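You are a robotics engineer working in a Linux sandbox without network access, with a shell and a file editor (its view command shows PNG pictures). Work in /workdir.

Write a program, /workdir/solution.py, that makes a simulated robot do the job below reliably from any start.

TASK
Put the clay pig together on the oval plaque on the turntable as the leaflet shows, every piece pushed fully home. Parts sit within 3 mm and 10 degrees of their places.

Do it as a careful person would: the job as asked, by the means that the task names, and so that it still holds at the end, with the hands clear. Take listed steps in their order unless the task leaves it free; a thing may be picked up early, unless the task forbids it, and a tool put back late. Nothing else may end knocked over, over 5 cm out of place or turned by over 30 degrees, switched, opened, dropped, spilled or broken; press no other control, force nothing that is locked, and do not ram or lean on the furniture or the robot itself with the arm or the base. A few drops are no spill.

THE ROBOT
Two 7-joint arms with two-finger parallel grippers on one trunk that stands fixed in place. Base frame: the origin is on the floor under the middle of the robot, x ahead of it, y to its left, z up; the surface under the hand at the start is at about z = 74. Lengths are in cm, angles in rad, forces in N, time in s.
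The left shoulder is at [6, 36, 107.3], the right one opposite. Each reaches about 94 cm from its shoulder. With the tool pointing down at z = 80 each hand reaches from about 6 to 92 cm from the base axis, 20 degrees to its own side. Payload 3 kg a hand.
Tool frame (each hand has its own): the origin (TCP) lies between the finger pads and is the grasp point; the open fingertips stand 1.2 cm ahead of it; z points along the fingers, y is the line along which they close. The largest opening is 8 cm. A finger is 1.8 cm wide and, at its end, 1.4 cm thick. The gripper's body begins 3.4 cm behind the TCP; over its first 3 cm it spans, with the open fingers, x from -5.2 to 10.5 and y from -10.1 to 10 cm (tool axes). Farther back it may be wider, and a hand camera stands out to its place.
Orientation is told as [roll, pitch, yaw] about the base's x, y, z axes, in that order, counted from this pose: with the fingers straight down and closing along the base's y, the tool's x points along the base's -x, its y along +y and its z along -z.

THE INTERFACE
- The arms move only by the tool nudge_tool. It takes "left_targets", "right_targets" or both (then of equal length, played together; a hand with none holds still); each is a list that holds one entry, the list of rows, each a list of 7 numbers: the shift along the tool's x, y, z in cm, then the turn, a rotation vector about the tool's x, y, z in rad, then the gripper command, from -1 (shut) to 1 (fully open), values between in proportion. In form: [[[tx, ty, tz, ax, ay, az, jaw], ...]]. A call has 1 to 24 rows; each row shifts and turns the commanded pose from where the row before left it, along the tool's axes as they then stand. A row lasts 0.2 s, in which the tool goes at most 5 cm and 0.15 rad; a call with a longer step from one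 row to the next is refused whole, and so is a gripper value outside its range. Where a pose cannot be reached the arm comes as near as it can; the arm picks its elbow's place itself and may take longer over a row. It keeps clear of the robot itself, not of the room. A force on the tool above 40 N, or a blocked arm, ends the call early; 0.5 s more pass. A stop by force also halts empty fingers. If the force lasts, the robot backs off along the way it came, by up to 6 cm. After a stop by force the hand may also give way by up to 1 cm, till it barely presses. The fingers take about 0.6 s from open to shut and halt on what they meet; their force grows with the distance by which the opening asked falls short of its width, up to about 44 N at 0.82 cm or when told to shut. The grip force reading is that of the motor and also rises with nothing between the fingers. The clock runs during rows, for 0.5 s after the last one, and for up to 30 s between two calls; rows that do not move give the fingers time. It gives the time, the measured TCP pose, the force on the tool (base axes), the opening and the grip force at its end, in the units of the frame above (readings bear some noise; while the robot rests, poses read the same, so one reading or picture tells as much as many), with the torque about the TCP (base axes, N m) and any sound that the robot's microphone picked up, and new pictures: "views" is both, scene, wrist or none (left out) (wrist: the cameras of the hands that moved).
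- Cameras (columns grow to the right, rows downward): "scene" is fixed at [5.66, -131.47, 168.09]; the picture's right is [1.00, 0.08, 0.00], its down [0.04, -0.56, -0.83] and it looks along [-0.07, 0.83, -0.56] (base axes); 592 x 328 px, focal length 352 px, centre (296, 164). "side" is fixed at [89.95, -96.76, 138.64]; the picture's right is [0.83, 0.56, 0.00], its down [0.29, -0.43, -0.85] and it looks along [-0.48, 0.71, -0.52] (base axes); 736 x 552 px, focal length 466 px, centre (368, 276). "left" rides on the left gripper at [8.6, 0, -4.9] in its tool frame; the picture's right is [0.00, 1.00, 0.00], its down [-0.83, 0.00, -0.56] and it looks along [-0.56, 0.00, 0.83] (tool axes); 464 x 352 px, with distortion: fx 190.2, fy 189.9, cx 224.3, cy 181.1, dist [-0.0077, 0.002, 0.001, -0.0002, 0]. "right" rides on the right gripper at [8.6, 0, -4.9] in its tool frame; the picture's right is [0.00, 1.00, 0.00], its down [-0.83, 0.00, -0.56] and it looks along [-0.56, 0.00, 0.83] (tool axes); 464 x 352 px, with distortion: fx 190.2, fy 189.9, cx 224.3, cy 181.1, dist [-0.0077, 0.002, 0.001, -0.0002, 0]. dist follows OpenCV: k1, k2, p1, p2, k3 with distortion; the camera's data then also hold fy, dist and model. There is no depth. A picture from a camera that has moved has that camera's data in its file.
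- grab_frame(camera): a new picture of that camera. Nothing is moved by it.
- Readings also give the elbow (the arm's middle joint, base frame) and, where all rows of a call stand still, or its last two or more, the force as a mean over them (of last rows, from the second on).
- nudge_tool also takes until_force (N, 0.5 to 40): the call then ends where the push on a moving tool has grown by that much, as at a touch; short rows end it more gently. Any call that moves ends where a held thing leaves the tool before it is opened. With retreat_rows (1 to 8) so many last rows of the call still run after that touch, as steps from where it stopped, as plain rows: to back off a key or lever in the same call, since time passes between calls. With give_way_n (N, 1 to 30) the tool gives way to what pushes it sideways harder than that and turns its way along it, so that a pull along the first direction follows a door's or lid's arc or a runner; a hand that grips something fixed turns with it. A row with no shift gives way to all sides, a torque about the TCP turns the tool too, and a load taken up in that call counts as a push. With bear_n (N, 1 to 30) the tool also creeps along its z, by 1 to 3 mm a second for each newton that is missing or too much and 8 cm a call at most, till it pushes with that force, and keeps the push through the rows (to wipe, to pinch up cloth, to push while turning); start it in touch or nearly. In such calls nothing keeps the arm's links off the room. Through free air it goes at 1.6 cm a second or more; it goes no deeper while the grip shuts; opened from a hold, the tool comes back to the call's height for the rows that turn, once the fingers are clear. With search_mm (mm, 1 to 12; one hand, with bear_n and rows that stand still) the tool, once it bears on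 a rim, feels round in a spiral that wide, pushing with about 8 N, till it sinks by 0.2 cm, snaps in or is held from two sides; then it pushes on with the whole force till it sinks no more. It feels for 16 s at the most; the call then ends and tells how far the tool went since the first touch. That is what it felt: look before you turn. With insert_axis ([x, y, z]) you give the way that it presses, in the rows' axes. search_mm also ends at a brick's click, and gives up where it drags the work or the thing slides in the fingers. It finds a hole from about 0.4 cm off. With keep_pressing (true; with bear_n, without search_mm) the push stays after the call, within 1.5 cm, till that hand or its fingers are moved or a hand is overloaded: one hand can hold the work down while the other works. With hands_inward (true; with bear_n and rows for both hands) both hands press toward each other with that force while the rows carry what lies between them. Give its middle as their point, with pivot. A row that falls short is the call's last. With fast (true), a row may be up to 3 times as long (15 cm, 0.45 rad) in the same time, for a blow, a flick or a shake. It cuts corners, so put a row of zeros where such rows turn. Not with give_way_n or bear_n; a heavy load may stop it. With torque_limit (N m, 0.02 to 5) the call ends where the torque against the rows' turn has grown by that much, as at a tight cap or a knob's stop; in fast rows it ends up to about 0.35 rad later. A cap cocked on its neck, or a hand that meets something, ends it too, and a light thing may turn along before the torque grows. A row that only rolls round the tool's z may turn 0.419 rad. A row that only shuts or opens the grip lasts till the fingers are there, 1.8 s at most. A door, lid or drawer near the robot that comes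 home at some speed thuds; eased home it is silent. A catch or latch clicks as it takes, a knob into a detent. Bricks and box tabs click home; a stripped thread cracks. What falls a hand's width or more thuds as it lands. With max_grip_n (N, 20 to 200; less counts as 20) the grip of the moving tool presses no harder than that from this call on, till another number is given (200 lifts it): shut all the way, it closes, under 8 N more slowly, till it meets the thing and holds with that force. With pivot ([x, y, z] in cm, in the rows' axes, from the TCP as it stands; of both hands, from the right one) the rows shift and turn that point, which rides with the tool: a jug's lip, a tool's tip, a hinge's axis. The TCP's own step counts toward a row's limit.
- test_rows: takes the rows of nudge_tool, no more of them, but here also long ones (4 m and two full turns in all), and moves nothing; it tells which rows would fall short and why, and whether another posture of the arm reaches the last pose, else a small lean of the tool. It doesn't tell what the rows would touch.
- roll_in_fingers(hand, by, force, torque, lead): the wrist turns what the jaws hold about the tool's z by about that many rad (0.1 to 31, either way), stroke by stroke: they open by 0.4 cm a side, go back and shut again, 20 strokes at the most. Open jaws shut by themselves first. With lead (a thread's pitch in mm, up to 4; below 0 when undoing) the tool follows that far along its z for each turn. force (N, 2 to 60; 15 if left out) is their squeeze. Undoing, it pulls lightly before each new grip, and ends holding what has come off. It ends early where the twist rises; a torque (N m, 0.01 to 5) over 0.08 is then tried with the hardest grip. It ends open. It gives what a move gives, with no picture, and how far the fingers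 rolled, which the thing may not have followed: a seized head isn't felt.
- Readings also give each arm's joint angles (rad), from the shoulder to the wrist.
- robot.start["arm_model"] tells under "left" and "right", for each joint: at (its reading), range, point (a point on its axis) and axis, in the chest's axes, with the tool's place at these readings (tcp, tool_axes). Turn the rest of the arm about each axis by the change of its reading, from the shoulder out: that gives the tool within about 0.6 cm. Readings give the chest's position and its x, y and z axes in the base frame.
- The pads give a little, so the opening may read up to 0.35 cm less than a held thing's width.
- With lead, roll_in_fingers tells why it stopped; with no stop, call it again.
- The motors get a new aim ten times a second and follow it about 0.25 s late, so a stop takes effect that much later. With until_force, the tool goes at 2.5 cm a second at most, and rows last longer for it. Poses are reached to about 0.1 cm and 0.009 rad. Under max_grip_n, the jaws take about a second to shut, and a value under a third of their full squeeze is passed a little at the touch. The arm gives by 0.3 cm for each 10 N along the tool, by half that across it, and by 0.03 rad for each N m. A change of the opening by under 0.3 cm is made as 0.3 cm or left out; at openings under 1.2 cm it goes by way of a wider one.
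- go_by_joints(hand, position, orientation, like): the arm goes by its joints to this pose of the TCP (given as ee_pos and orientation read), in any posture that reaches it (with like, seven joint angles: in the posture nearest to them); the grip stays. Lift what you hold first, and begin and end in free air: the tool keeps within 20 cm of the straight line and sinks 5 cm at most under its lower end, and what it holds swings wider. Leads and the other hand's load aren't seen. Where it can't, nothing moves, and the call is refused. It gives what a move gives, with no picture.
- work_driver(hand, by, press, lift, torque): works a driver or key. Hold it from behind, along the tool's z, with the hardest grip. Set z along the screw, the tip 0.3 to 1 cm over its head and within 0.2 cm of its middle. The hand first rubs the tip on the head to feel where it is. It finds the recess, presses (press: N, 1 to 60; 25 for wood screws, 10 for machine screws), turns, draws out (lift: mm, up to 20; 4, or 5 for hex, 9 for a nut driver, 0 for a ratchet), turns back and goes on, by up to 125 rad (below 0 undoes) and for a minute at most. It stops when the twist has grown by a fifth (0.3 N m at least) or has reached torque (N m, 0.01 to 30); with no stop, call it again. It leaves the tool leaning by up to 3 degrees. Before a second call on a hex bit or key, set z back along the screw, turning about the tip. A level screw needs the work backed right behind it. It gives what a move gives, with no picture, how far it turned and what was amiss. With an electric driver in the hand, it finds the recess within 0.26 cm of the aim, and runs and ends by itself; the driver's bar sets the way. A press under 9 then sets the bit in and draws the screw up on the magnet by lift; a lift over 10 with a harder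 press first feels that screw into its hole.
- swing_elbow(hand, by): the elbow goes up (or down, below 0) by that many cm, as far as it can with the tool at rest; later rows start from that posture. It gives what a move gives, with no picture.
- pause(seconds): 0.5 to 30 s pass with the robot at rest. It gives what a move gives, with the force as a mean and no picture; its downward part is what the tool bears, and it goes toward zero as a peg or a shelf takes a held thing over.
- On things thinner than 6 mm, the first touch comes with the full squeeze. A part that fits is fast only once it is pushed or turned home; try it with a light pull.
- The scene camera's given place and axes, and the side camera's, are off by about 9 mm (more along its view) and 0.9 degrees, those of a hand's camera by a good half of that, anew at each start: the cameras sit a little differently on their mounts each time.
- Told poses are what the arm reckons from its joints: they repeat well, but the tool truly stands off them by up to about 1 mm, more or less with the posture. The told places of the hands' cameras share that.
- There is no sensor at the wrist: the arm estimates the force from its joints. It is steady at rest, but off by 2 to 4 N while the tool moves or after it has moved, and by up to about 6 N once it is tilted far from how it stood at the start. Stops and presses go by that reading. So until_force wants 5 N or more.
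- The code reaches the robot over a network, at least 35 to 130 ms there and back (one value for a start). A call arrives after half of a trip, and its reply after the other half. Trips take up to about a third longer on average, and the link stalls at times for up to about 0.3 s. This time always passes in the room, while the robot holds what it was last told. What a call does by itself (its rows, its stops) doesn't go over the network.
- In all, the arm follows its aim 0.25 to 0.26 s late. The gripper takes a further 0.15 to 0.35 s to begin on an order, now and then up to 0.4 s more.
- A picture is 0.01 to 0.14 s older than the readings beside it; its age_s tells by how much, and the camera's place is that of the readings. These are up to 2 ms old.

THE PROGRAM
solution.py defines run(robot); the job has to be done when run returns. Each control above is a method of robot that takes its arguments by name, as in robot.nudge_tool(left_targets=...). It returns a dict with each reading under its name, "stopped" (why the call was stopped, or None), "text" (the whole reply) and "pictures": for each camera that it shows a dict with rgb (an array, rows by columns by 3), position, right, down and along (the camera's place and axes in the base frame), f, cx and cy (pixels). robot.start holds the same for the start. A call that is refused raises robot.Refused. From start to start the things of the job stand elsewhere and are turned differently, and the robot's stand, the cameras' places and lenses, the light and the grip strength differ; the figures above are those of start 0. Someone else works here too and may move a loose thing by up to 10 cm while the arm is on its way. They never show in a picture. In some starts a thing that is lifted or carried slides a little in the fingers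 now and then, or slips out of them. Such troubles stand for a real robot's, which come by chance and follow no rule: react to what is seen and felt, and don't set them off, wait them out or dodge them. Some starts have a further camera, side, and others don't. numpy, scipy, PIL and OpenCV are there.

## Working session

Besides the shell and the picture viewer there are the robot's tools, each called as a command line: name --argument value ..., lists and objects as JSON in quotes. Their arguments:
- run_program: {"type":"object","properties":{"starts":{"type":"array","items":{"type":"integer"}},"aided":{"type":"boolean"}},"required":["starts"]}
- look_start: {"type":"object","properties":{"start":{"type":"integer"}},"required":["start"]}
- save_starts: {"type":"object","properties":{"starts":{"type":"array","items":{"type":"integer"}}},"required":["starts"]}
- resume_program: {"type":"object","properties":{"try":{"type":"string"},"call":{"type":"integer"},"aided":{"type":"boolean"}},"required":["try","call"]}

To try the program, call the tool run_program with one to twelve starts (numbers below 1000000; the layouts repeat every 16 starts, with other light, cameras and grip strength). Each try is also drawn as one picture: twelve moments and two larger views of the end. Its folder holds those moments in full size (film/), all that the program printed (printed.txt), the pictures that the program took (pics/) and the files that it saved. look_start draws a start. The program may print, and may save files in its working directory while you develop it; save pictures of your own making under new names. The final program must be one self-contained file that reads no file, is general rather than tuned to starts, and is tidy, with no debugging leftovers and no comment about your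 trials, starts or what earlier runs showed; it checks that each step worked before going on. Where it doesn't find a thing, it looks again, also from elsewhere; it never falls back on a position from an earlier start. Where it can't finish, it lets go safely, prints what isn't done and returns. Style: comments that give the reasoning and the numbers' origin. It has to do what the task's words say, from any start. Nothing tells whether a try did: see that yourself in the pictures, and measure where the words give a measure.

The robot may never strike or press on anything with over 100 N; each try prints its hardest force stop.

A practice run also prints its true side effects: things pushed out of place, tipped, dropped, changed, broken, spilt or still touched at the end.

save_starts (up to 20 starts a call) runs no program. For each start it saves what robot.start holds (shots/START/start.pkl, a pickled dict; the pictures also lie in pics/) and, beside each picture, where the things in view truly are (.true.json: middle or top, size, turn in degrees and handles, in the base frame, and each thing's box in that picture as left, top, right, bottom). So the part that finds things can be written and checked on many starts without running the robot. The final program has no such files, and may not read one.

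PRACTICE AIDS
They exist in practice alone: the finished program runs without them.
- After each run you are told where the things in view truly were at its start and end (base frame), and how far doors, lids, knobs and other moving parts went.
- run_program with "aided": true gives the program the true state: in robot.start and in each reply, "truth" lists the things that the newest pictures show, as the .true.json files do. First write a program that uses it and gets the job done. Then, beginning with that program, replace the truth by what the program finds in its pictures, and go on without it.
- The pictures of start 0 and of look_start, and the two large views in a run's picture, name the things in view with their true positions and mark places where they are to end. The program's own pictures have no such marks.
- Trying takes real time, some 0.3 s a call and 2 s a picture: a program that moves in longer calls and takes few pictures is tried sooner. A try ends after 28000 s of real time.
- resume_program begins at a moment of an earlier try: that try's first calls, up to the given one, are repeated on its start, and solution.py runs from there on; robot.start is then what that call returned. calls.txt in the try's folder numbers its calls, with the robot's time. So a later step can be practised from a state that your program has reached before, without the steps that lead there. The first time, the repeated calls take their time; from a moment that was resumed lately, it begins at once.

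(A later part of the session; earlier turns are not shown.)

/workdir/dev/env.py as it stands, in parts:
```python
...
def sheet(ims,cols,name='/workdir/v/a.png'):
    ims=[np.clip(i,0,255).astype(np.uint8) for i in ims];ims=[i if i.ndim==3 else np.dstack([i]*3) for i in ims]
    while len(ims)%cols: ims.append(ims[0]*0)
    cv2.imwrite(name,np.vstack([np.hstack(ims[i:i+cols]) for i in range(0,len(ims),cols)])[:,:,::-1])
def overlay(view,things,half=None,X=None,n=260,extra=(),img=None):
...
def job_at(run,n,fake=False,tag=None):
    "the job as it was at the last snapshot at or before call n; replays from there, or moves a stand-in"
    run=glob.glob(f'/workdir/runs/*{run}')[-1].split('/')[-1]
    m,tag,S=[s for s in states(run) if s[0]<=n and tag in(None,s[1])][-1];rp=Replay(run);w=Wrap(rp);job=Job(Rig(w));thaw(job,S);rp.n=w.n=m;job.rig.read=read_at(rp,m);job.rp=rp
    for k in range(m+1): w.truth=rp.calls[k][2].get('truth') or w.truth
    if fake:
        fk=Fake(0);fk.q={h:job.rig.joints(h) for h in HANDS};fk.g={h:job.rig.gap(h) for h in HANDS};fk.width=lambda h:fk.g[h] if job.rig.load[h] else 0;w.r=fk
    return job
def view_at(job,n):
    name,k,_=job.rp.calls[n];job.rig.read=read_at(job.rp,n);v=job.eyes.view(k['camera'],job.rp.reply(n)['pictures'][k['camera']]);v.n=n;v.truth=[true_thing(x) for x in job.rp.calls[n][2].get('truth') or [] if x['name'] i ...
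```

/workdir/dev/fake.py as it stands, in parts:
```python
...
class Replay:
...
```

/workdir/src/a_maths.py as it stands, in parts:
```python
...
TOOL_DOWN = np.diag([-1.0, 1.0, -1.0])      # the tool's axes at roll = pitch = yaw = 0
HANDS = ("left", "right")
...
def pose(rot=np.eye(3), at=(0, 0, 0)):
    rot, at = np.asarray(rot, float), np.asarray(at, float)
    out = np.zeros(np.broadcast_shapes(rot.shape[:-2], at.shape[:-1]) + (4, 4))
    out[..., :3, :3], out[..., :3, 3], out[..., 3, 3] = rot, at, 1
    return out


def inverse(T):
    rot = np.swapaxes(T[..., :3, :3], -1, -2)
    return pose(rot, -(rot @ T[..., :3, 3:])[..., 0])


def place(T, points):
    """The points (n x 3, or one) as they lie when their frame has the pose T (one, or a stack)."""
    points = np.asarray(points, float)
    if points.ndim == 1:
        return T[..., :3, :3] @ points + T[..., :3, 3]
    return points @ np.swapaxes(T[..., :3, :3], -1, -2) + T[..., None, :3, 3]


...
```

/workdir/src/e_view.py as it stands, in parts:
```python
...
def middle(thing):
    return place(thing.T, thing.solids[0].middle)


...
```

View /workdir/start0/pics/000_scene.png

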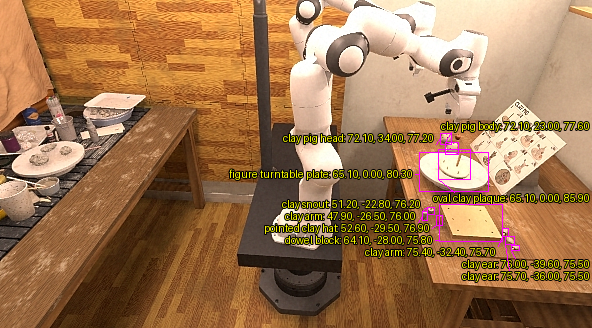

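```bash
cd /workdir && cat > dev/events.py <<'EOF'
# things that moved while not in a hand; slides in the fingers
exec(open('/workdir/dev/env.py').read())
for run in sys.argv[1:]:
    d=glob.glob(f'/workdir/runs/*{run}')[-1];calls=[]
    with open(d+'/tape.pkl','rb') as f:
        try:
            while 1: calls.append(pickle.load(f))
        except EOFError: pass
    last={};read=None;out=[];touch=collections=None;tcps=[]
    for n,(name,k,r) in enumerate(calls):
        if 'left_ee_pos' in r: read=r
        T={h:pose(Rotation.from_euler('xyz',read[h+'_orientation']).as_matrix()@TOOL_DOWN,read[h+'_ee_pos']) for h in HANDS};tcps.append([T[h][:3,3] for h in HANDS])
        names=[t['name'] for t in r.get('truth') or []]
        for nm in set(names):
            ts=[t for t in r['truth'] if t['name']==nm];old=last.setdefault(nm,[])
            if len(ts)<(2 if nm in('clay arm','clay ear','clay trotter') else 1): continue
            C=np.array([t['centre'] for t in ts])
            if old:
                m,O,T0,g0=old
                for c in C:
                    if np.linalg.norm(O-c,axis=1).min()<.5: continue
                    o=max(O,key=lambda o:np.linalg.norm(C-o,axis=1).min());near=np.linalg.norm(np.array(tcps[m:])-o,axis=-1).min()
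                    if near>4: out.append(f'{m}-{n} {nm.split()[-1]} {o}->{c} near{near:.0f}')
                    for h in HANDS:
                        a,b=place(inverse(T0[h]),o),place(inverse(T[h]),c)
                        if np.linalg.norm(a)<3.5 and read[h+'_gripper_force']>10 and g0[h]>10 and np.linalg.norm(a-b)>.3: out.append(f'{m}-{n} SLID {nm.split()[-1]} {(b-a).round(1)}')
            last[nm]=(n,C,T,{h:read[h+'_gripper_force'] for h in HANDS})
    print(run,'; '.join(out)[:int(__import__("os").environ.get("W",600))])
EOF
python3 dev/events.py 017_start{1,2,3,6,7,9} 016_start{1,2,3,5,6,8}
```

```text
017_start1 
017_start2 551-552 ear [ 49.1 -33.6  75.5]->[ 49.6 -33.6  75.5] near10; 551-552 ear [ 49.1 -33.6  75.5]->[ 59.  -42.   77.3] near10; 551-552 hat [ 70.2 -44.8  76.9]->[ 69.8 -46.4  75.8] near26; 551-552 block [ 59.1 -38.   75.8]->[ 59.6 -37.9  75.8] near15; 551-552 snout [ 52.9 -53.3  76.2]->[ 49.5 -53.5  76.2] near13; 568-569 body [ 61.5 -10.1  85. ]->[ 60.8 -10.1  85. ] near5; 568-569 collar [ 61.5 -10.2  88.3]->[ 60.8 -10.2  88.3] near6; 568-569 arm [ 59.3 -12.5  86.1]->[ 58.6 -12.5  86.1] near7; 568-569 arm [ 59.3 -12.5  86.1]->[58.7 -7.8 86.1] near7; 568-569 apple [ 60.3 -15.8  83.5]->[ 59.6 -15.8  8
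017_start3 67-68 SLID body [-0.2  0.   0.4]; 431-432 body [61.5 -9.8 85. ]->[60.9 -9.8 85. ] near4; 431-432 collar [61.5 -9.9 88.3]->[60.9 -9.9 88.3] near5; 431-432 arm [59.2 -7.5 86.1]->[ 58.7 -12.3  86.1] near7; 431-432 arm [59.2 -7.5 86.1]->[58.6 -7.5 86.1] near7; 431-432 apple [ 60.4 -15.6  83.5]->[ 59.9 -15.6  83.5] near8; 431-432 plaque [60.3 -9.9 85.9]->[59.7 -9.9 85.9] near6; 431-432 trotter [56.6 -7.4 83.3]->[ 56.2 -12.6  83.3] near10; 431-432 trotter [56.6 -7.4 83.3]->[56.  -7.4 83.3] near10; 440-441 body [60.8 -9.8 85. ]->[60.3 -9.8 85. ] near5; 440-441 collar [60.9 -9.9 88.3]->[60.3 -9.9 88.3
017_start6 449-450 apple [ 66.3 -10.7  83.5]->[ 65.5 -10.8  83.5] near10; 449-450 trotter [61.2 -3.1 83.3]->[61.7 -7.9 83.3] near5; 449-450 trotter [61.2 -3.1 83.3]->[61.6 -2.6 83.3] near5; 452-453 apple [ 65.5 -10.8  83.5]->[ 66.1 -10.8  83.5] near10; 452-453 trotter [61.6 -2.6 83.3]->[61.3 -3.  83.3] near5; 461-462 body [66.5 -5.  85. ]->[66.8 -5.6 85. ] near5; 461-462 apple [ 66.1 -10.8  83.5]->[ 65.1 -11.2  83.5] near10; 461-462 trotter [61.3 -3.  83.3]->[62.2 -2.5 83.3] near5; 545-546 body [66.9 -5.7 85. ]->[66.2 -5.6 85. ] near5; 545-546 collar [67.1 -5.7 88.3]->[66.3 -5.6 88.3] near5; 545-546 arm 
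017_start7 39-40 body [67.1 28.  77.6]->[63.8 32.5 77.6] near11
017_start9 79-80 apple [72.2  2.4 76.1]->[68.   7.  76.1] near6; 614-615 body [ 61.3 -10.   85. ]->[ 60.5 -10.   85. ] near5; 614-615 collar [ 61.3 -10.   88.3]->[ 60.5 -10.   88.3] near6; 614-615 arm [ 59.1 -12.3  86.2]->[58.4 -7.7 86.2] near8; 614-615 arm [ 59.1 -12.3  86.2]->[ 58.3 -12.4  86.2] near8; 614-615 apple [ 60.  -15.7  83.5]->[ 59.4 -15.7  83.5] near9; 614-615 plaque [ 60.1 -10.   85.9]->[ 59.4 -10.   85.9] near6; 614-615 trotter [56.6 -7.3 83.3]->[ 55.8 -12.6  83.3] near10; 614-615 trotter [56.6 -7.3 83.3]->[55.8 -7.4 83.3] near10; 623-624 body [ 60.5 -10.   85. ]->[ 59.7 -10.1  85. ] near5
016_start1 
016_start2 218-219 SLID trotter [-0.   0.   0.5]; 230-231 trotter [31.9 -1.4 57.9]->[ 72.7 -22.4   1.5] near37; 231-232 trotter [ 72.7 -22.4   1.5]->[ 72.5 -22.    1.2] near90; 346-347 SLID collar [ 0.1 -0.   0.5]; 437-438 body [61.7 -9.8 85. ]->[60.9 -9.8 85. ] near4; 437-438 collar [61.7 -9.8 88.3]->[60.9 -9.8 88.3] near5; 437-438 arm [59.7 -7.3 86.1]->[ 58.7 -12.2  86.1] near7; 437-438 arm [59.7 -7.3 86.1]->[58.7 -7.4 86.1] near7; 437-438 apple [ 60.5 -15.5  83.5]->[ 59.9 -15.5  83.5] near8; 437-438 plaque [60.5 -9.8 85.9]->[59.7 -9.8 85.9] near6; 439-440 body [60.9 -9.8 85. ]->[60.4 -9.8 85. ] near4;
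016_start3 158-159 head [67.1 24.  77.2]->[67.9 25.1 77.2] near24; 280-281 apple [ 60.  -15.9  83.5]->[ 60.6 -15.8  83.5] near5; 390-391 body [61.3 -9.8 85. ]->[60.6 -9.8 85. ] near4; 390-391 collar [61.2 -9.8 88.3]->[60.5 -9.9 88.3] near5; 390-391 arm [58.9 -7.6 86.1]->[ 58.6 -12.4  86.1] near7; 390-391 arm [58.9 -7.6 86.1]->[58.2 -7.7 86.1] near7; 390-391 apple [ 60.7 -15.6  83.5]->[ 60.1 -15.7  83.5] near8; 390-391 plaque [60.1 -9.9 85.9]->[ 59.5 -10.   85.9] near5; 390-391 trotter [ 56.8 -12.9  83.3]->[ 56.1 -13.   83.3] near10; 390-391 trotter [ 56.8 -12.9  83.3]->[56.9 -7.7 84. ] near10; 392-393 co
016_start5 
016_start6 173-174 body [66.5 -5.1 85. ]->[64.3  2.7 85. ] near5; 173-174 apple [ 65.1 -10.7  83.5]->[70.   1.5 83.5] near9; 173-174 plaque [65.3 -5.  85.9]->[64.3  1.4 85.9] near4; 173-174 trotter [61.1 -8.  84.1]->[67.4 -2.6 84.1] near6; 177-178 body [64.4  2.8 85. ]->[66.8  3.3 85. ] near6; 177-178 apple [70.1  1.6 83.5]->[71.9  0.3 83.5] near10; 177-178 trotter [61.8 -1.9 83.3]->[62.8 -0.4 83.3] near4; 177-178 trotter [61.8 -1.9 83.3]->[68.  -2.7 84.1] near4; 177-196 plaque [64.4  1.6 85.9]->[66.4  2.2 85.9] near5; 280-281 arm [65.9 -8.4 81.7]->[ 65.9 -23.   75.7] near9; 281-282 arm [ 65.9 -23.   75.
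016_start8 137-138 trotter [ 50.5 -14.1  82.2]->[ 50.  -13.8  82.1] near6; 155-156 body [ 61.4 -10.   85. ]->[56.5 -2.3 85. ] near5; 155-156 apple [ 60.4 -15.7  83.5]->[62.2 -1.9 83.5] near9; 155-156 trotter [ 50.  -13.8  82.1]->[ 64.3 -20.   82.1] near9; 156-157 body [56.5 -2.3 85. ]->[54.7 -3.  85. ] near5; 156-157 apple [62.2 -1.9 83.5]->[60.2 -1.1 83.5] near8; 156-157 plaque [56.8 -3.5 85.9]->[55.3 -4.  85.9] near4; 156-157 trotter [ 64.3 -20.   82.1]->[ 66.3 -18.9  82.1] near15; 158-159 body [54.7 -3.  85. ]->[ 51.4 -13.1  85. ] near5; 158-159 apple [60.2 -1.1 83.5]->[51.  -7.3 83.5] near7; 158-159 
```

```bash
cd /workdir && ./lg 017_start2 546 556 -v | cut -c1-200; cat > /tmp/g.py <<'EOF'
exec(open('/workdir/dev/env.py').read())
job=job_at('017_start2',551,fake=True,tag='advance');rig=job.rig;rp=job.rp
for n in range(544,553):
    name,k,r=rp.calls[n]
    if name=='grab_frame': continue
    print(n,name,np.array(k.get('like',0)),np.array(r['right_joint angles']),np.array(r['right_elbow']))
EOF
python3 /tmp/g.py
```

```text
#547 713.0 r nudge 1r [0 0 0] j3.0 -> [49.8, -48.23, 82.11] F[-2.27, -0.31, 0.28] M[0.21, -0.22, 0.02] g2.92/0.0
#548 715.2 r go_by -> [45.35, -41.11, 80.66] F[-0.2, -1.0, -0.3] M[0.22, -0.06, 0.08] g2.92/0.0
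#549 717.3 r go_by -> [43.68, -42.12, 81.51] F[0.0, -1.0, 0.0] M[0.13, -0.12, 0.02] g2.92/0.2
refit tail 0.72 60 v1 0.0s
confirm tail [44.76 -43.95 75.57] [-0.08 1 -0] [err tail [0.1 0.1 -0.3] 0d]
#551 720.2 r nudge 6r [-2.46 0 4.92] j3.0 {'until_force': 8} -> [44.65, -43.06, 76.19] F[-0.4, -0.9, -0.1] M[0.11, -0.12, 0.12] g2.92/0.0
#552 721.4 r nudge 1r [0 0 0] j0.0 -> [44.55, -43.02, 76.29] F[-3.66, -1.05, 2.69] M[0.18, -0.17, 0.19] g1.3/31.8
#553 722.8 r nudge 4r [2.46 0 -4.92] j0.0 -> [43.66, -42.05, 81.43] F[0.4, -0.8, -0.5] M[0.11, 0.02, 0.09] g1.3/32.3
refit tail 0.48 58 v1 0.0s
refit tail 0.59 55 v1 0.1s
load [1.16 -0 1.83] [-0.79 0 -0.61] [err tail [0.9 -0.2 -3] 0d]
== step 7 tail call 554 t 723
plan_seat 0.0s el69/az159/cam-173 c0.4
#555 725.2 r go_by -> [63.91, -34.19, 88.98] F[-1.3, 0.0, -1.7] M[-0.04, -0.14, 0.13] g1.3/32.0
#556 727.4 r go_by -> [69.84, -10.65, 98.09] F[-1.0, 0.2, -0.5] M[0.11, -0.17, 0.03] g1.3/31.8

545 go_by_joints [-0.26  0.24  0.03  2.59  0.55  0.22 -1.28] [-0.27  0.24  0.04  2.59  0.53  0.22 -1.27] [ 21.1  -39.81 135.99]
547 nudge_tool 0 [-0.27  0.24  0.04  2.59  0.53  0.21 -1.27] [ 21.1  -39.81 135.99]
548 go_by_joints [-0.18  0.2   0.05  2.64 -0.49  0.43 -0.72] [-0.17  0.2   0.04  2.64 -0.49  0.43 -0.73] [ 20.29 -38.1  136.6 ]
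549 go_by_joints [-0.08  0.16  0.06  2.69 -1.52  0.65 -0.18] [-0.04  0.16  0.02  2.69 -1.52  0.64 -0.18] [ 19.3  -36.41 137.09]
551 nudge_tool 0 [-0.08  0.37  0.03  2.58 -1.68  0.64 -0.02] [ 25.09 -37.31 133.79]
552 nudge_tool 0 [-0.08  0.36  0.03  2.59 -1.67  0.64 -0.02] [ 24.99 -37.3  133.9 ]
```

```bash
cd /workdir && cat > /tmp/g.py <<'EOF'
exec(open('/workdir/dev/env.py').read())
job=job_at('017_start2',551,fake=True,tag='advance');rig=job.rig;rp=job.rp
ims=[]
for n in (543,546,550,554):
    if rp.calls[n][0]!='grab_frame': print('no',n);continue
    v=view_at(job,n);ims.append(overlay(v,job.room.loose,7,[46,-43.5,75.5],400))
for t in job.room.loose: print(t.kind,middle(t),t.T[:3,2])
for n in (550,551,552,553):print([(t['name'][-5:],t['centre'],t['yaw'],t['tilt']) for t in rp.calls[n][2]['truth'] if t['name'][-3:] in('ear','ail')])
sheet(ims,3)
EOF
python3 /tmp/g.py
```

```text
no 543
head [67.12 24.04 77.24] [ 0. -0.  1.]
snout [ 52.93 -53.33  76.85] [-0.  0.  1.]
ear [ 49.24 -34.16  75.5 ] [ 0.27 -0.96 -0.  ]
tail [ 44.75 -43.98  75.57] [-0.08  1.   -0.  ]
hat [ 70.23 -44.81  77.32] [0. 0. 1.]
ear [ 59.18 -42.21  77.3 ] [ 0.91 -0.41 -0.  ]
[(' tail', [44.8, -44.5, 75.6], -175.0, 90), ('y ear', [49.1, -33.6, 75.5], 16.0, 90), ('y ear', [58.5, -42.0, 77.3], 66.0, 90)]
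[(' tail', [44.8, -44.5, 75.6], -175.0, 90), ('y ear', [49.1, -33.6, 75.5], 16.0, 90), ('y ear', [58.5, -42.0, 77.3], 66.0, 90)]
[(' tail', [44.8, -44.5, 75.8], -176.0, 90), ('y ear', [49.6, -33.6, 75.5], 17.0, 90), ('y ear', [59.0, -42.0, 77.3], 67.0, 90)]
[(' tail', [43.9, -43.5, 80.9], -176.0, 89), ('y ear', [49.6, -33.6, 75.5], 17.0, 90), ('y ear', [59.0, -42.0, 77.3], 67.0, 90)]
```

View /workdir/v/a.png

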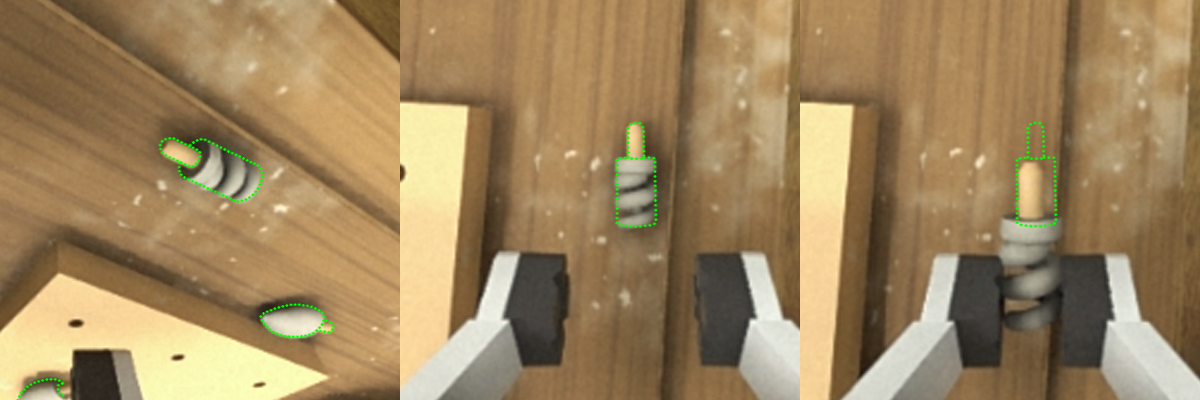

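```bash
cd /workdir && cat > dev/ev.py <<'EOF'
# ev RUN from to KIND : calls with the truth of that kind
exec(open('/workdir/dev/env.py').read())
d=glob.glob(f'/workdir/runs/*{sys.argv[1]}')[-1].split('/')[-1];rp=Replay(d);lo,hi=int(sys.argv[2]),int(sys.argv[3]);old=None
for n in range(lo,hi+1):
    name,k,r=rp.calls[n]
    if name=='grab_frame': continue
    h=k.get('hand') or ('left' if 'left_targets' in k else 'right');T=pose(Rotation.from_euler('xyz',r[h+'_orientation']).as_matrix()@TOOL_DOWN,r[h+'_ee_pos'])
    ts=[t for t in r.get('truth') or [] if sys.argv[4] in t['name']];t=min(ts,key=lambda t:np.linalg.norm(T[:3,3]-t['centre'])) if ts else None
    print(n,h[0],name[:2],T[:3,3].round(1),'z',T[:3,2].round(1),'y',T[:3,1].round(1),f"g{r[h+'_finger_gap']}/{r[h+'_gripper_force']:.0f} F{np.round(r[h+'_force']).astype(int)}",t and f"{t['centre']} {t['yaw']:.0f}/{t['tilt']} in{place(inverse(T),np.array(t['centre'])).round(1)}",(r['stopped'] or '')[30:70])
EOF
grep -n -B7 "grip on the" runs/017_start3/log.txt runs/017_start2/log.txt | grep -E "#|plan_shift" | cut -c1-60 | awk '{print $1,$2,$3}' | tr '\n' ' '; echo; python3 dev/ev.py 017_start3 206 216 trotter;  python3 dev/ev.py 017_start3 318 323 arm; python3 dev/ev.py 017_start2 429 433 arm;python3 dev/ev.py 017_start2 447 451 arm
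```

```text
runs/017_start3/log.txt-274-#208 281.8 l runs/017_start3/log.txt-277-#210 284.6 l runs/017_start3/log.txt-278-#211 285.8 l runs/017_start3/log.txt-279-#212 287.0 l runs/017_start3/log.txt-280-#213 288.1 l runs/017_start3/log.txt-435-#319 431.3 r runs/017_start3/log.txt-438-#321 434.2 r runs/017_start3/log.txt-439-#322 435.4 r runs/017_start3/log.txt-440-#323 436.5 r runs/017_start3/log.txt-441-#324 437.7 r runs/017_start2/log.txt-639-#446 592.5 r runs/017_start2/log.txt-642-#448 595.5 r runs/017_start2/log.txt-643-#449 597.3 r runs/017_start2/log.txt-644-#450 598.3 r runs/017_start2/log.txt-645-#451 599.5 r 
206 l nu [77.4 20.8 83.2] z [-0.  -0.5 -0.9] y [ 1. -0.  0.] g3.91/0 F[-2 -2 -2] [84.6, 19.5, 75.1] -126/0 in[2.7 7.2 7.8] 
207 l go [80.4 18.4 81.8] z [-0.  -0.3 -1. ] y [ 0.4 -0.9  0.3] g3.91/0 F[-3 -1  0] [84.6, 19.5, 75.1] -126/0 in[ 5.1 -1.1  6.1] 
208 l go [84.5 19.6 81.3] z [ 0.1 -0.1 -1. ] y [-0.6 -0.8  0. ] g3.91/0 F[-3 -1 -1] [84.6, 19.5, 75.1] -126/0 in[-0.7 -0.   6.2] 
210 l nu [84.5 19.6 75.8] z [ 0.1 -0.1 -1. ] y [-0.6 -0.8 -0. ] g3.91/0 F[-1  0  0] [90.3, 11.8, 75.1] -119/0 in[9.2 2.6 1.8] 
211 l nu [84.5 19.6 75.7] z [ 0.1 -0.1 -1. ] y [-0.6 -0.8 -0. ] g0.0/24 F[-1  0  0] [90.3, 11.8, 75.1] -119/0 in[9.2 2.6 1.8] 
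212 l nu [84.5 19.6 75.7] z [ 0.1 -0.1 -1. ] y [-0.6 -0.8 -0. ] g4.0/0 F[-1  0  1] [90.3, 11.8, 75.1] -119/0 in[9.2 2.6 1.8] 
213 l nu [84.5 19.6 81.2] z [ 0.1 -0.1 -1. ] y [-0.6 -0.8 -0. ] g4.0/0 F[-2 -1 -1] [90.3, 11.8, 75.1] -119/0 in[8.5 2.6 7.2] 
214 l go [78.  20.6 90.4] z [ 0.1 -0.1 -1. ] y [-0.5 -0.9 -0. ] g4.0/0 F[-1 -2 -2] [90.3, 11.8, 75.1] -119/0 in[12.8  1.5 17.2] 
216 l go [75.  18.1 88.8] z [ 0.1 -0.2 -1. ] y [ 0.7 -0.6  0.2] g4.0/0 F[-2  0  0] [90.3, 11.8, 75.1] -119/0 in[ 6.4 13.  15.9] 
318 r go [ 54.  -39.8  96. ] z [ 0.   0.2 -1. ] y [-1.   0.2  0. ] g4.6/0 F[-2  2  1] [62.5, -27.0, 75.7] -61/89 in[-10.8  -6.2  22.3] 
319 r go [ 62.  -27.7  82. ] z [ 0.   0.2 -1. ] y [-1.   0.2  0. ] g4.6/0 F[-2  3  0] [62.5, -27.0, 75.7] -61/89 in[ 0.2 -0.4  6.4] 
321 r nu [ 62.  -27.3  76.5] z [ 0.   0.2 -1. ] y [-1.   0.2  0. ] g4.6/0 F[-1  2  0] [62.5, -27.0, 75.7] -61/89 in[-0.3 -0.4  0.9] 
322 r nu [ 62.  -27.3  76.5] z [ 0.   0.2 -1. ] y [-1.   0.2  0. ] g1.52/31 F[-2  2  0] [62.3, -25.7, 75.8] -11/91 in[-1.5  0.   1. ] 
323 r nu [ 62.  -27.3  76.5] z [ 0.   0.2 -1. ] y [-1.   0.2  0. ] g4.6/0 F[-1  2  0] [62.7, -25.7, 75.7] -10/89 in[-1.6 -0.4  1.1] 
430 r nu [ 47.3 -47.2  76.4] z [ 0. -0. -1.] y [-0. -1. -0.] g4.64/0 F[0 0 0] [48.0, -47.8, 75.7] -157/89 in[0.7 0.5 0.7] 
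431 r nu [ 47.2 -47.2  76.4] z [ 0. -0. -1.] y [-0. -1. -0.] g2.92/32 F[0 0 0] [48.0, -47.7, 75.7] -154/83 in[0.8 0.5 0.7] 
432 r nu [ 49.8 -47.2  81.4] z [ 0. -0. -1.] y [-0. -1.  0.] g0.0/0 F[-2  0  0] [53.3, -48.3, 75.7] -140/89 in[3.5 1.  5.7]  the held thing left the tool; the comma
448 r nu [ 52.9 -48.1  76.4] z [-0.  0. -1.] y [-1.   0.2  0. ] g4.57/0 F[-2  0  0] [53.3, -48.3, 75.7] -140/89 in[ 0.1 -0.4  0.7] 
449 r nu [ 53.  -48.1  76.4] z [-0.  0. -1.] y [-1.   0.2  0. ] g1.51/32 F[-2  0 -1] [52.8, -48.9, 75.7] 171/90 in[0.8 0.  0.6] 
450 r nu [ 53.  -48.1  76.3] z [-0.  0. -1.] y [-1.   0.2  0. ] g4.61/0 F[-2  0  0] [52.5, -48.8, 75.7] 171/89 in[0.8 0.3 0.6] 
451 r nu [ 52.5 -50.5  81.3] z [-0.  0. -1.] y [-1.   0.2  0. ] g4.61/0 F[-1  1  0] [52.5, -48.8, 75.7] 171/89 in[-1.7  0.3  5.6] 
```

```bash
cd /workdir && cat > /tmp/g.py <<'EOF'
exec(open('/workdir/dev/env.py').read())
import re
for run in ['017_start1','017_start2','017_start3','017_start9','016_start2','016_start3','016_start5','016_start8']:
    rp=Replay(run);old=None;rec=None
    for n,(name,k,r) in enumerate(rp.calls):
        if name not in('nudge_tool','go_by_joints'): continue
        h=k.get('hand') or ('left' if 'left_targets' in k else 'right');T=pose(Rotation.from_euler('xyz',r[h+'_orientation']).as_matrix()@TOOL_DOWN,r[h+'_ee_pos'])
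        ts=[t for t in r.get('truth') or [] if 'trotter' in t['name']]
        if not ts: continue
        t=min(ts,key=lambda t:np.linalg.norm(T[:3,3]-t['centre']));held=r[h+'_gripper_force']>10 and r[h+'_finger_gap']>1 and np.linalg.norm(T[:3,3]-t['centre'])<2.5
        lean=np.degrees(np.arcsin(T[2,0]))
        if held and not rec: rec=f"{run[2:]} {n} pick t{old['tilt']}->{t['tilt']} g{r[h+'_finger_gap']:.1f} lean{lean:.0f}"
        if rec and not held and n>0 and h==hh:
            if old['centre'][2]<80: t2=[min([x for x in c[2]['truth'] if 'trotter' in x['name']] or [t],key=lambda x:np.linalg.norm(np.subtract(x['centre'],t['centre']))) for c in rp.calls[n+3:n+4]][0];print(rec,f"| put t{old['tilt']} z{old['centre'][2]} lean{lean:.0f} -> t{t['tilt']} -> t{t2['tilt']} d{np.linalg.norm(np.subtract(t2['centre'],old['centre'])):.1f}")
            rec=None
        old=t;hh=h
EOF
python3 /tmp/g.py
```

```text
7_start1 168 pick t148->148 g3.1 lean-27 | put t71 z76.2 lean50 -> t90 -> t90 d0.4
7_start1 193 pick t90->90 g3.1 lean0 | put t45 z76.4 lean49 -> t0 -> t0 d1.1
7_start2 217 pick t180->180 g2.3 lean-27 | put t99 z75.6 lean54 -> t178 -> t180 d2.0
7_start2 245 pick t180->180 g2.3 lean-27 | put t104 z75.6 lean49 -> t180 -> t180 d2.0
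7_start2 273 pick t180->180 g2.2 lean-27 | put t99 z76.0 lean54 -> t90 -> t90 d0.4
7_start2 296 pick t90->90 g2.4 lean-0 | put t44 z75.7 lean50 -> t0 -> t0 d1.8
7_start3 187 pick t90->90 g3.1 lean-18 | put t26 z75.5 lean54 -> t0 -> t0 d0.7
7_start9 193 pick t31->30 g3.1 lean-27 | put t63 z76.3 lean32 -> t113 -> t113 d1.1
7_start9 220 pick t113->113 g3.1 lean-9 | put t55 z76.3 lean50 -> t148 -> t148 d3.2
7_start9 246 pick t148->148 g3.1 lean-27 | put t72 z76.2 lean49 -> t90 -> t90 d0.3
7_start9 327 pick t90->90 g2.1 lean0 | put t90 z76.1 lean0 -> t90 -> t90 d0.0
7_start9 370 pick t90->90 g3.1 lean45 | put t18 z76.2 lean-27 -> t0 -> t0 d0.4
6_start2 144 pick t180->179 g2.3 lean-27 | put t99 z75.7 lean54 -> t162 -> t180 d2.1
6_start2 169 pick t180->178 g2.3 lean-27 | put t99 z75.7 lean54 -> t90 -> t90 d0.2
6_start2 191 pick t90->90 g2.3 lean-8 | put t34 z75.6 lean49 -> t0 -> t0 d1.1
6_start3 152 pick t90->90 g3.1 lean-18 | put t28 z76.2 lean54 -> t0 -> t0 d1.3
6_start3 213 pick t0->0 g2.9 lean-18 | put t0 z75.1 lean-18 -> t0 -> t0 d0.0
6_start5 129 pick t0->0 g3.1 lean9 | put t0 z76.0 lean9 -> t0 -> t0 d0.1
6_start5 177 pick t0->0 g3.0 lean-9 | put t0 z75.9 lean-9 -> t0 -> t0 d0.0
```

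```bash
cd /workdir && cat src/k_find.py
```

```text
# ----------------------------------------------------------------------------------------------
# Telling the loose parts. The pictures carve out the space that is filled with something of a
# part's colour; shapes are tried on each lump, fitted to the edges and judged by their pixels; and
# the kit's list decides between them.
# ----------------------------------------------------------------------------------------------
VOXEL = 0.3


def part_likeness(rgb):
    """How much pixels look like clay and like the red parts. Dust on the wood is half as grey."""
    _, warmth, redness = tones(rgb)
    red = step((redness - 0.14) / 0.05)
    return step((0.31 - warmth) / 0.07) * (1 - red), red


def carve(room, views, low, high, known=()):
    """For each voxel of the box between the corners how surely it is clay and how surely red."""
    axes = [np.arange(a, b, VOXEL) for a, b in zip(low, high)]
    points = grid(*axes).astype(np.float32)
    alive = np.flatnonzero(room.on_table(points) & (room.distance(points) > -0.3))
    sums = np.zeros((len(points), 4), np.float32)           # clay, red, weight, and pictures
    for view in views:
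        eye, rays = view.T[:3, 3], view.coarse_rays()
        lands = eye + rays * (TABLE_Z - eye[2]) / np.minimum(rays[:, 2:], -1e-3)
        blind = view.covered([room.turntable, room.leaflet, room.plaque] + room.built + list(known))
        sight = np.where(blind | (view.spread(room.on_table(lands)) < 0.9), 0,
                         view.spread(np.minimum(first_hits([room.block], eye, rays)[0], 200)))
        pixels = view.project(points[alive])
        clay, red, free = view.sample(pixels, np.dstack([*part_likeness(view.rgb), sight]).astype(np.float32)).T
        far = np.linalg.norm(points[alive] - eye, axis=1)
        seen = view.holds(pixels) & (free > far)
        sums[alive] += np.c_[clay, red, np.ones(len(far)), far / 25] * (seen * 25 / far)[:, None]
        alive = alive[sums[alive, 2] - sums[alive, :2].sum(1) < 0.9 + 0.3 * sums[alive, 2]]
    share = np.zeros((len(points), 2), np.float32)
    share[alive] = sums[alive, :2] / np.maximum(sums[alive, 2:3], 0.8) * (sums[alive, 3:] > 1.5)
    return share.reshape(*map(len, axes), 2)


class Patch:
    """The pixels of a picture round a spot, with their votes for each colour against bare wood."""

    def __init__(self, room, view, centre, radius, known=()):
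        self.view, self.eye, scale = view, view.T[:3, 3], view.scale(centre)
        rim = view.project(centre + ball(0, radius))
        stride = max(1.0, scale / 11)
        columns, rows = (np.arange(a, b, stride) for a, b in zip(np.maximum(rim.min(0), 1),
                                                                 np.minimum(rim.max(0), view.size - 2)))
        self.weight = 0
        if min(len(rows), len(columns)) < 5 or place(inverse(view.T), centre)[2] < 3:
            return
        pixels = grid(rows, columns)[:, ::-1]
        rays, rgb = view.rays(pixels), view.sample(pixels)
        distance, behind = first_hits(view.screens + room.furniture() + [room.plaque] + room.built + list(known),
                                      self.eye, rays)
        lands = self.eye + rays * (TABLE_Z - self.eye[2]) / np.minimum(rays[:, 2:], -1e-3)
        clear = (distance > np.linalg.norm(centre - self.eye) - 1) & np.isin(behind, ("", "wood")) & room.on_table(lands)
        off = np.linalg.norm(np.cross(centre - self.eye, rays), axis=1)
        clear &= off < radius
        light, warmth, _ = tones(rgb)
        clay, red = part_likeness(rgb)
        table = clear & (behind == "") & (warmth > 0.45)
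        bright = step((light - np.median(light[table] if table.any() else light) - 0.16) / 0.07)
        size = int(scale / stride) | 1
        spot = cv2.morphologyEx(light.reshape(len(rows), -1).astype(np.float32), cv2.MORPH_BLACKHAT,
                                cv2.getStructuringElement(cv2.MORPH_ELLIPSE, (size, size))).ravel()
        dark = step((spot - 0.35) / 0.12)
        # Dowels and holes are small, but they tell which way a part points: they count double.
        votes = {"clay": 2 * clay - 1 - 0.5 * dark * clay, "red": 2 * red - 1, "white": clay - 0.3,
                 "wood": 2 * (bright * (1 - clay - red) - 0.25) * (behind == "") - clay - red,
                 "dark": 3 * np.maximum(dark, 0.5 * (1 - clay - red)) - 1}
        area = (stride * np.linalg.norm(centre - self.eye) / view.focal[0]) ** 2 * (rays @ view.T[:3, 2]) ** 3
        self.rays, self.area = rays[clear], area[clear]
        self.votes = {colour: vote[clear] * self.area for colour, vote in votes.items()}
        self.share = self.area.sum() / (np.pi * radius ** 2)
        self.weight = min(scale, 14) ** 2 * (self.area[off[clear] < 1.0].sum() > 0.6)

    def judge(self, thing):
        """The votes that the thing gets, its area in sight and its whole area, in square cm."""
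        colours = first_hits([thing], self.eye, self.rays)[1]
        return np.array([sum(vote[colours == colour].sum() for colour, vote in self.votes.items()),
                         self.area[colours != ""].sum()])


def patches_at(room, views, centre, radius, known=(), most=5):
    near = sorted((view for view in views if view.holds(view.project(centre), -10)), key=lambda v: -v.scale(centre))
    patches = [patch for patch in (Patch(room, view, centre, radius, known) for view in near[:most + 2]) if patch.weight]
    return sorted(patches, key=lambda patch: -patch.weight * patch.share)[:most]


def verdict(thing, patches):
    """The votes for the thing as a mean over the patches, and as a share of all that it could get."""
    weights = np.array([patch.weight for patch in patches])
    votes, areas = np.array([patch.judge(thing) for patch in patches]).T
    whole = np.minimum(np.array([patch.share for patch in patches]) + 0.25, 1)
    return weights @ votes / (weights @ whole), weights @ votes / max(weights @ areas, 1e-6)


@functools.cache
def attitudes(kind):
    """Ways in which the kind may lie, as poses with its middle over the origin and its lowest point
    at z = 0; which of them are usual; and points inside it and in a shell round it."""
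    size, solids = KINDS[kind], [solid for solid in SHAPES[kind] if solid.colour != "dark"]
    tilts = sorted({0, 30, 60, 90, 120, 150, 180} | set(size.tilts))
    rolls = (0, 45, 90, 135) if size.width != size.depth else (0,)
    yaw, tilt, roll = np.array([(yaw, tilt, roll) for tilt in tilts for roll in rolls for yaw in range(0, 360, 15)
                                if 0 < tilt < 180 or (roll == 0 and yaw < (180 if len(rolls) > 1 else 1))]).T
    rot = about(2, yaw * DEG) @ about(0, tilt * DEG) @ about(2, roll * DEG)
    at = -rot @ solids[0].middle
    at[:, 2] = -(rot[:, 2] @ np.concatenate([solid.points for solid in solids]).T).min(1)
    points = np.random.default_rng(0).uniform(-1, 1, (2500, 3)) * (solids[0].radius + 0.6) + solids[0].middle
    depth = solids[0].outside(points)
    probes = np.r_[points[depth < -0.1][:40], points[(depth > 0.15) & (depth < 0.6)][:40]]
    return pose(rot, at), np.isin(tilt, size.tilts) & (roll == 0), probes


def guesses(room, kind, filled, low, seed, most=3):
    """The best few ways, with axes well apart, to lay the kind into the filled voxels at the seed."""
    poses, usual, probes = attitudes(kind)
    floors = np.unique([room.floor(seed, inset) for inset in (-1.2, 0, 1.2)])
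    shifts = grid(*[np.arange(-2, 3) * VOXEL] * 2, floors) + [*seed[:2], 0]
    strides = np.array(filled.strides) // filled.itemsize
    offsets, bases = ((np.rint(p / VOXEL) @ strides).astype(np.int32) for p in (place(poses, probes), shifts - low))
    match = np.stack([filled.take(offsets + base, mode="clip") @ np.repeat([0.025, -0.01], 40) for base in bases], 1)
    score, out = match.max(1) + 0.1 * usual, []
    while len(out) < most and score.max() > max([0.3] + [best - 0.2 for best, _, _ in out]):
        i = score.argmax()
        out.append((score[i], thing_at(kind, shifted(poses[i], shifts[match[i].argmax()])), usual[i]))
        score[(angle_between(poses[:, :3, 2], poses[i, :3, 2]) < 50 * DEG) & (usual <= usual[i])] = 0
    return out


def lies_as_usual(thing):
    size, (across, _, up) = KINDS[thing.kind], thing.T[2, :3]
    return (min(abs(np.arccos(np.clip(up, -1, 1)) / DEG - np.array(size.tilts))) < 3
            and (size.width == size.depth or abs(across) < 0.05))


def resting_belief(usual):
    return belief((0.5, 0.5, 0.004), (0.003, 0.003, 0.3)) if usual else belief((0.5, 0.5, 0.1), 0.2)


def turn_to_marks(thing, views, any_way):
    """Turns a rounded part about its axis, or any way, till its dark marks lie on dark spots."""
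    marks = np.array([solid.middle for solid in thing.solids if solid.colour == "dark"])
    centre = thing.solids[0].middle
    turns = about(2, np.arange(0, 360, 6) * DEG)
    if any_way:
        turns = np.r_[turns, Rotation.random(12000, random_state=0).as_matrix()]
    poses = thing.T @ pose(turns, centre - turns @ centre)
    points, score = place(poses, marks), np.zeros(len(poses))
    for view in views:
        size = int(view.scale(middle(thing)) * 1.3) | 1
        spots = cv2.morphologyEx(tones(view.rgb)[0], cv2.MORPH_BLACKHAT, np.ones((size, size), np.uint8))
        spots = cv2.GaussianBlur(np.minimum(spots, 0.8), (0, 0), size / 7)
        facing = np.sum(unit(points - middle(thing)) * unit(view.T[:3, 3] - points), -1)
        score += ((view.sample(view.project(points), spots) - 0.15) * np.clip(2 * facing - 0.5, 0, 1)).sum(1)
    thing.T = poses[score.argmax()]


def tokens(thing):
    """Where a trotter's cleft may be and a snout's nostrils are, and which way those spots face."""
    points, normals = ([(0, -1.65, 1.1), (0, 1.65, 1.1)], [-EY, EY]) if thing.kind == "trotter" else ([1.5 * EZ], [EZ])
    return place(thing.T, points), np.array(normals) @ thing.T[:3, :3].T


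def read_tokens(thing, views, others):
    """Turns a trotter to its cleft and a snout to its nostrils. Tells whether the pictures show them."""
    points, normals = tokens(thing)
    plain = [(view, end) for view in views for end in np.flatnonzero(
        (np.sum(unit(view.T[:3, 3] - points) * normals, 1) > 0.5) & (view.scale(points) > 7.5)
        & view.holds(view.project(points), 8) & unhidden(view.T, points, view.screens + others))]
    if plain and thing.kind == "snout":
        turn_to_marks(thing, [view for view, _ in plain], False)
    elif plain:
        # The cleft is a dark line under 1 mm wide that runs up the middle of one end.
        x, z = grid(np.arange(-10, 11) * 0.05, np.linspace(0.75, 1.45, 8)).T
        y = 1.364 * np.sqrt((1.21 - 0.4 * (z - 0.95) ** 2) ** 2 - x ** 2)
        votes = 0
        for view, end in plain:
            across = tones(view.sample(view.project(np.c_[x, (2 * end - 1) * y, z], thing.T)))[0].reshape(21, -1).mean(1)
            dip = np.max(np.minimum(across[:-8], across[8:]) - across[4:-4])
            votes += (1 - 2 * end) * np.clip(dip - 0.17, -0.12, 0.25)     # it is 0.3 to 0.8 deep, shading under 0.1
        thing.T = thing.T @ pose(about(2, np.pi * (votes < 0)))
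    return bool(plain)


def silhouette(thing, view):
    return cv2.convexHull(view.project(thing.solids[0].points, thing.T).astype(np.float32))


def explained(spots, thing, views):
    """Which of the spots lie before, in or behind the thing in most of the pictures."""
    count = np.zeros(len(spots))
    for view in views:
        mask, ring = np.zeros(view.size[::-1], np.uint8), silhouette(thing, view).round().astype(np.int32)
        cv2.polylines(cv2.fillConvexPoly(mask, ring, 1), [ring], True, 1, int(0.7 * view.scale(middle(thing))) + 1)
        count += view.sample(view.project(spots), mask)
    return count > 0.55 * len(views)


@dataclass
class Candidate:
    thing: Thing
    score: float
    views: list

    def overlap(self, second):
        """The share of its pixels that the second one claims as well."""
        rings = [(silhouette(self.thing, view), silhouette(second.thing, view)) for view in self.views]
        return np.mean([cv2.intersectConvexConvex(a, b)[0] / max(cv2.contourArea(a), 1) for a, b in rings])


def try_shapes(room, rough, patches):
    """Fits the rough guesses at one spot, and returns the best candidate of each kind."""
    views, best = [patch.view for patch in patches], {}
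    for _, thing, usual in sorted(rough, key=lambda guess: -guess[0] * guess[1].solids[0].radius):
        if np.pi * thing.solids[0].radius ** 2 < 0.5 * max([0] + [found.score for found in best.values()]):
            continue
        fit([thing], views, [room.turntable, room.block], [resting_belief(usual)], (4, 2))
        if thing.kind in ("body", "head", "snout") or (thing.kind in ("trotter", "apple") and not usual):
            turn_to_marks(thing, views, not usual and thing.kind != "snout")
            fit([thing], views, [room.turntable, room.block], [resting_belief(usual)], (2.5, 1.5))
        score, quality = verdict(thing, patches)
        score *= 1 if usual else 0.95
        if quality > 0.3 and (thing.kind not in best or score > best[thing.kind].score):
            best[thing.kind] = Candidate(thing, score, views)
    return list(best.values())


def recognise(room, views, wanted, low, high, known=()):
    """Finds parts of the wanted kinds (a list, with repeats) in the box between the corners."""
    share, found = carve(room, views, low, high, known), []
    for channel, colour in enumerate(("clay", "red")):
        kinds = [kind for kind in dict.fromkeys(wanted) if SHAPES[kind][0].colour == colour]
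        filled = step((share[..., channel] - 0.62) / 0.15)
        smooth = ndimage.gaussian_filter(filled, 0.45 / VOXEL)
        spots = low + VOXEL * np.argwhere(smooth > 0.25)
        heights = (smooth + 0.3 * ndimage.distance_transform_edt(smooth > 0.5, VOXEL))[smooth > 0.25]
        heights *= spots[:, 2] < room.floor(spots, -1) + 3.1        # no part has its middle higher
        while kinds and np.any(heights > 0.25):
            seed = spots[heights.argmax()]
            heights[np.linalg.norm(spots - seed, axis=1) < 1.0] = 0
            rough = [guess for kind in kinds for guess in guesses(room, kind, filled, low, seed)]
            large = any(KINDS[thing.kind].width > 4 for _, thing, _ in rough)
            patches = patches_at(room, views, seed, 4.6 if large else 3.6, known) if rough else []
            tried = try_shapes(room, rough, patches) if patches else []
            if tried:
                best = max(tried, key=lambda candidate: candidate.score)
                heights[explained(spots, best.thing, best.views)] = 0
                found += tried
    if not found:
        return []
    rows = [[candidate.thing.kind == kind for candidate in found] for kind in KINDS]
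    rows += [[candidate is a or candidate is b for candidate in found] for a, b in itertools.combinations(found, 2)
             if SHAPES[a.thing.kind][0].colour == SHAPES[b.thing.kind][0].colour
             and np.linalg.norm(middle(a.thing) - middle(b.thing)) < 10 and max(a.overlap(b), b.overlap(a)) > 0.4]
    limits = [wanted.count(kind) for kind in KINDS] + [1] * (len(rows) - len(KINDS))
    chosen = optimize.milp([-candidate.score for candidate in found], integrality=1, bounds=optimize.Bounds(0, 1),
                           constraints=optimize.LinearConstraint(np.array(rows, float), ub=limits)).x
    return [candidate.thing for candidate, taken in zip(found, chosen) if taken > 0.5]
```

```bash
cd /workdir && python3 dev/ev.py 016_start2 212 231 trotter | cut -c1-150; cat dev/ed.py; cat dev/t_off.py
```

```text
212 l go [80.9 14.7 81.1] z [-0. -0. -1.] y [ 1.   0.1 -0. ] g4.0/0 F[ 0  2 -1] [80.8, 14.9, 75.1] 10/0 in[ 0.2 -0.1  6. ] 
214 l nu [80.9 14.6 75.6] z [ 0.  0. -1.] y [1.  0.2 0. ] g4.0/0 F[ 1  1 -2] [80.8, 14.9, 75.1] 10/0 in[ 0.3 -0.1  0.5] 
215 l nu [80.9 14.6 75.6] z [ 0.  0. -1.] y [1.  0.2 0. ] g2.27/32 F[ 1  1 -2] [80.9, 14.9, 75.1] 10/0 in[0.3 0.  0.5] 
216 l nu [80.9 14.7 81. ] z [-0. -0. -1.] y [ 1.   0.1 -0. ] g2.27/32 F[ 0  3 -1] [80.8, 14.9, 80.5] 7/0 in[ 0.2 -0.   0.5] 
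218 l go [80.8 14.8 93. ] z [-0. -0. -1.] y [ 1.   0.1 -0. ] g2.27/32 F[ 0  2 -2] [80.8, 15.1, 92.5] 7/0 in[ 0.3 -0.   0.5] 
219 l go [56.3 -7.3 99.2] z [ 0.  0. -1.] y [-0.1 -1.  -0. ] g2.23/32 F[0 3 0] [56.6, -7.3, 98.2] -92/0 in[0.3 0.  1. ] 
220 l go [56.4 -7.2 87.1] z [ 0.  0. -1.] y [-0.1 -1.  -0. ] g2.23/32 F[ 0  2 -1] [56.7, -7.3, 86.3] -92/0 in[0.3 0.  0.8] 
222 l nu [56.3 -7.3 85.7] z [ 0.  0. -1.] y [-0.1 -1.  -0. ] g2.23/32 F[ 0  1 -1] [56.6, -7.3, 84.8] -95/1 in[ 0.3 -0.   0.9] 
224 l nu [56.3 -7.2 85.8] z [ 0.  0. -1.] y [-0.1 -1.  -0. ] g2.23/32 F[ 0  0 -2] [56.6, -7.2, 84.9] -94/1 in[0.3 0.  0.9] 
226 l nu [56.3 -7.2 85.6] z [ 0.  0. -1.] y [-0.1 -1.  -0. ] g2.23/32 F[ 0  1 -1] [56.6, -7.2, 84.7] -94/1 in[ 0.3 -0.   0.9] the force on the tool ch
228 l nu [56.3 -7.3 85.6] z [ 0.  0. -1.] y [-0.1 -1.  -0. ] g2.23/32 F[-1  1  0] [56.6, -7.3, 84.7] -94/1 in[0.3 0.  0.9] the force on the tool chang
230 l nu [56.3 -7.2 85.6] z [ 0.  0. -1.] y [-0.1 -1.  -0. ] g3.02/0 F[-1  1 -1] [52.1, -12.5, 82.1] -155/90 in[-3.8  5.7  3.4] 
231 l nu [56.4 -7.1 88.8] z [ 0.  0. -1.] y [-0.1 -1.  -0. ] g3.02/0 F[0 1 0] [52.1, -12.5, 82.1] -155/90 in[-3.8  5.8  6.6] 
def sub(f,a,b,n=1):
    f='/workdir/'+f;s=open(f).read();assert s.count(a)>=1,(f,a);open(f,'w').write(s.replace(a,b) if n==0 else s.replace(a,b,n))
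def between(f,a,b,new):
    f='/workdir/'+f;s=open(f).read();i=s.index(a);j=s.index(b,i) if b else len(s);open(f,'w').write(s[:i]+new+s[j:])
exec(open('/workdir/dev/env.py').read());exec(open('/workdir/dev/z_trace.py').read())
# dry run of the flow on the kinematic stand-in, with vision stubbed out
s=int(sys.argv[1]);install();fk=Fake(s);job=Job(Rig(Wrap(fk)));job.room=job.rig.room=true_room(s);job.inspected=[]
fit=lambda things,*a,**k:np.full((len(things),2),100.)
Job.find_furniture=lambda j:0;Job.settle_furniture=lambda j,v:0;Job.find_parts=lambda j,*a:0;Job.survey=lambda j:[]
f0=Job.fetch
def fetch(j,p): fk.width=lambda h:p.width-.1 if h==p.hand else 0;f0(j,p)
Job.fetch=fetch
job.work()
```

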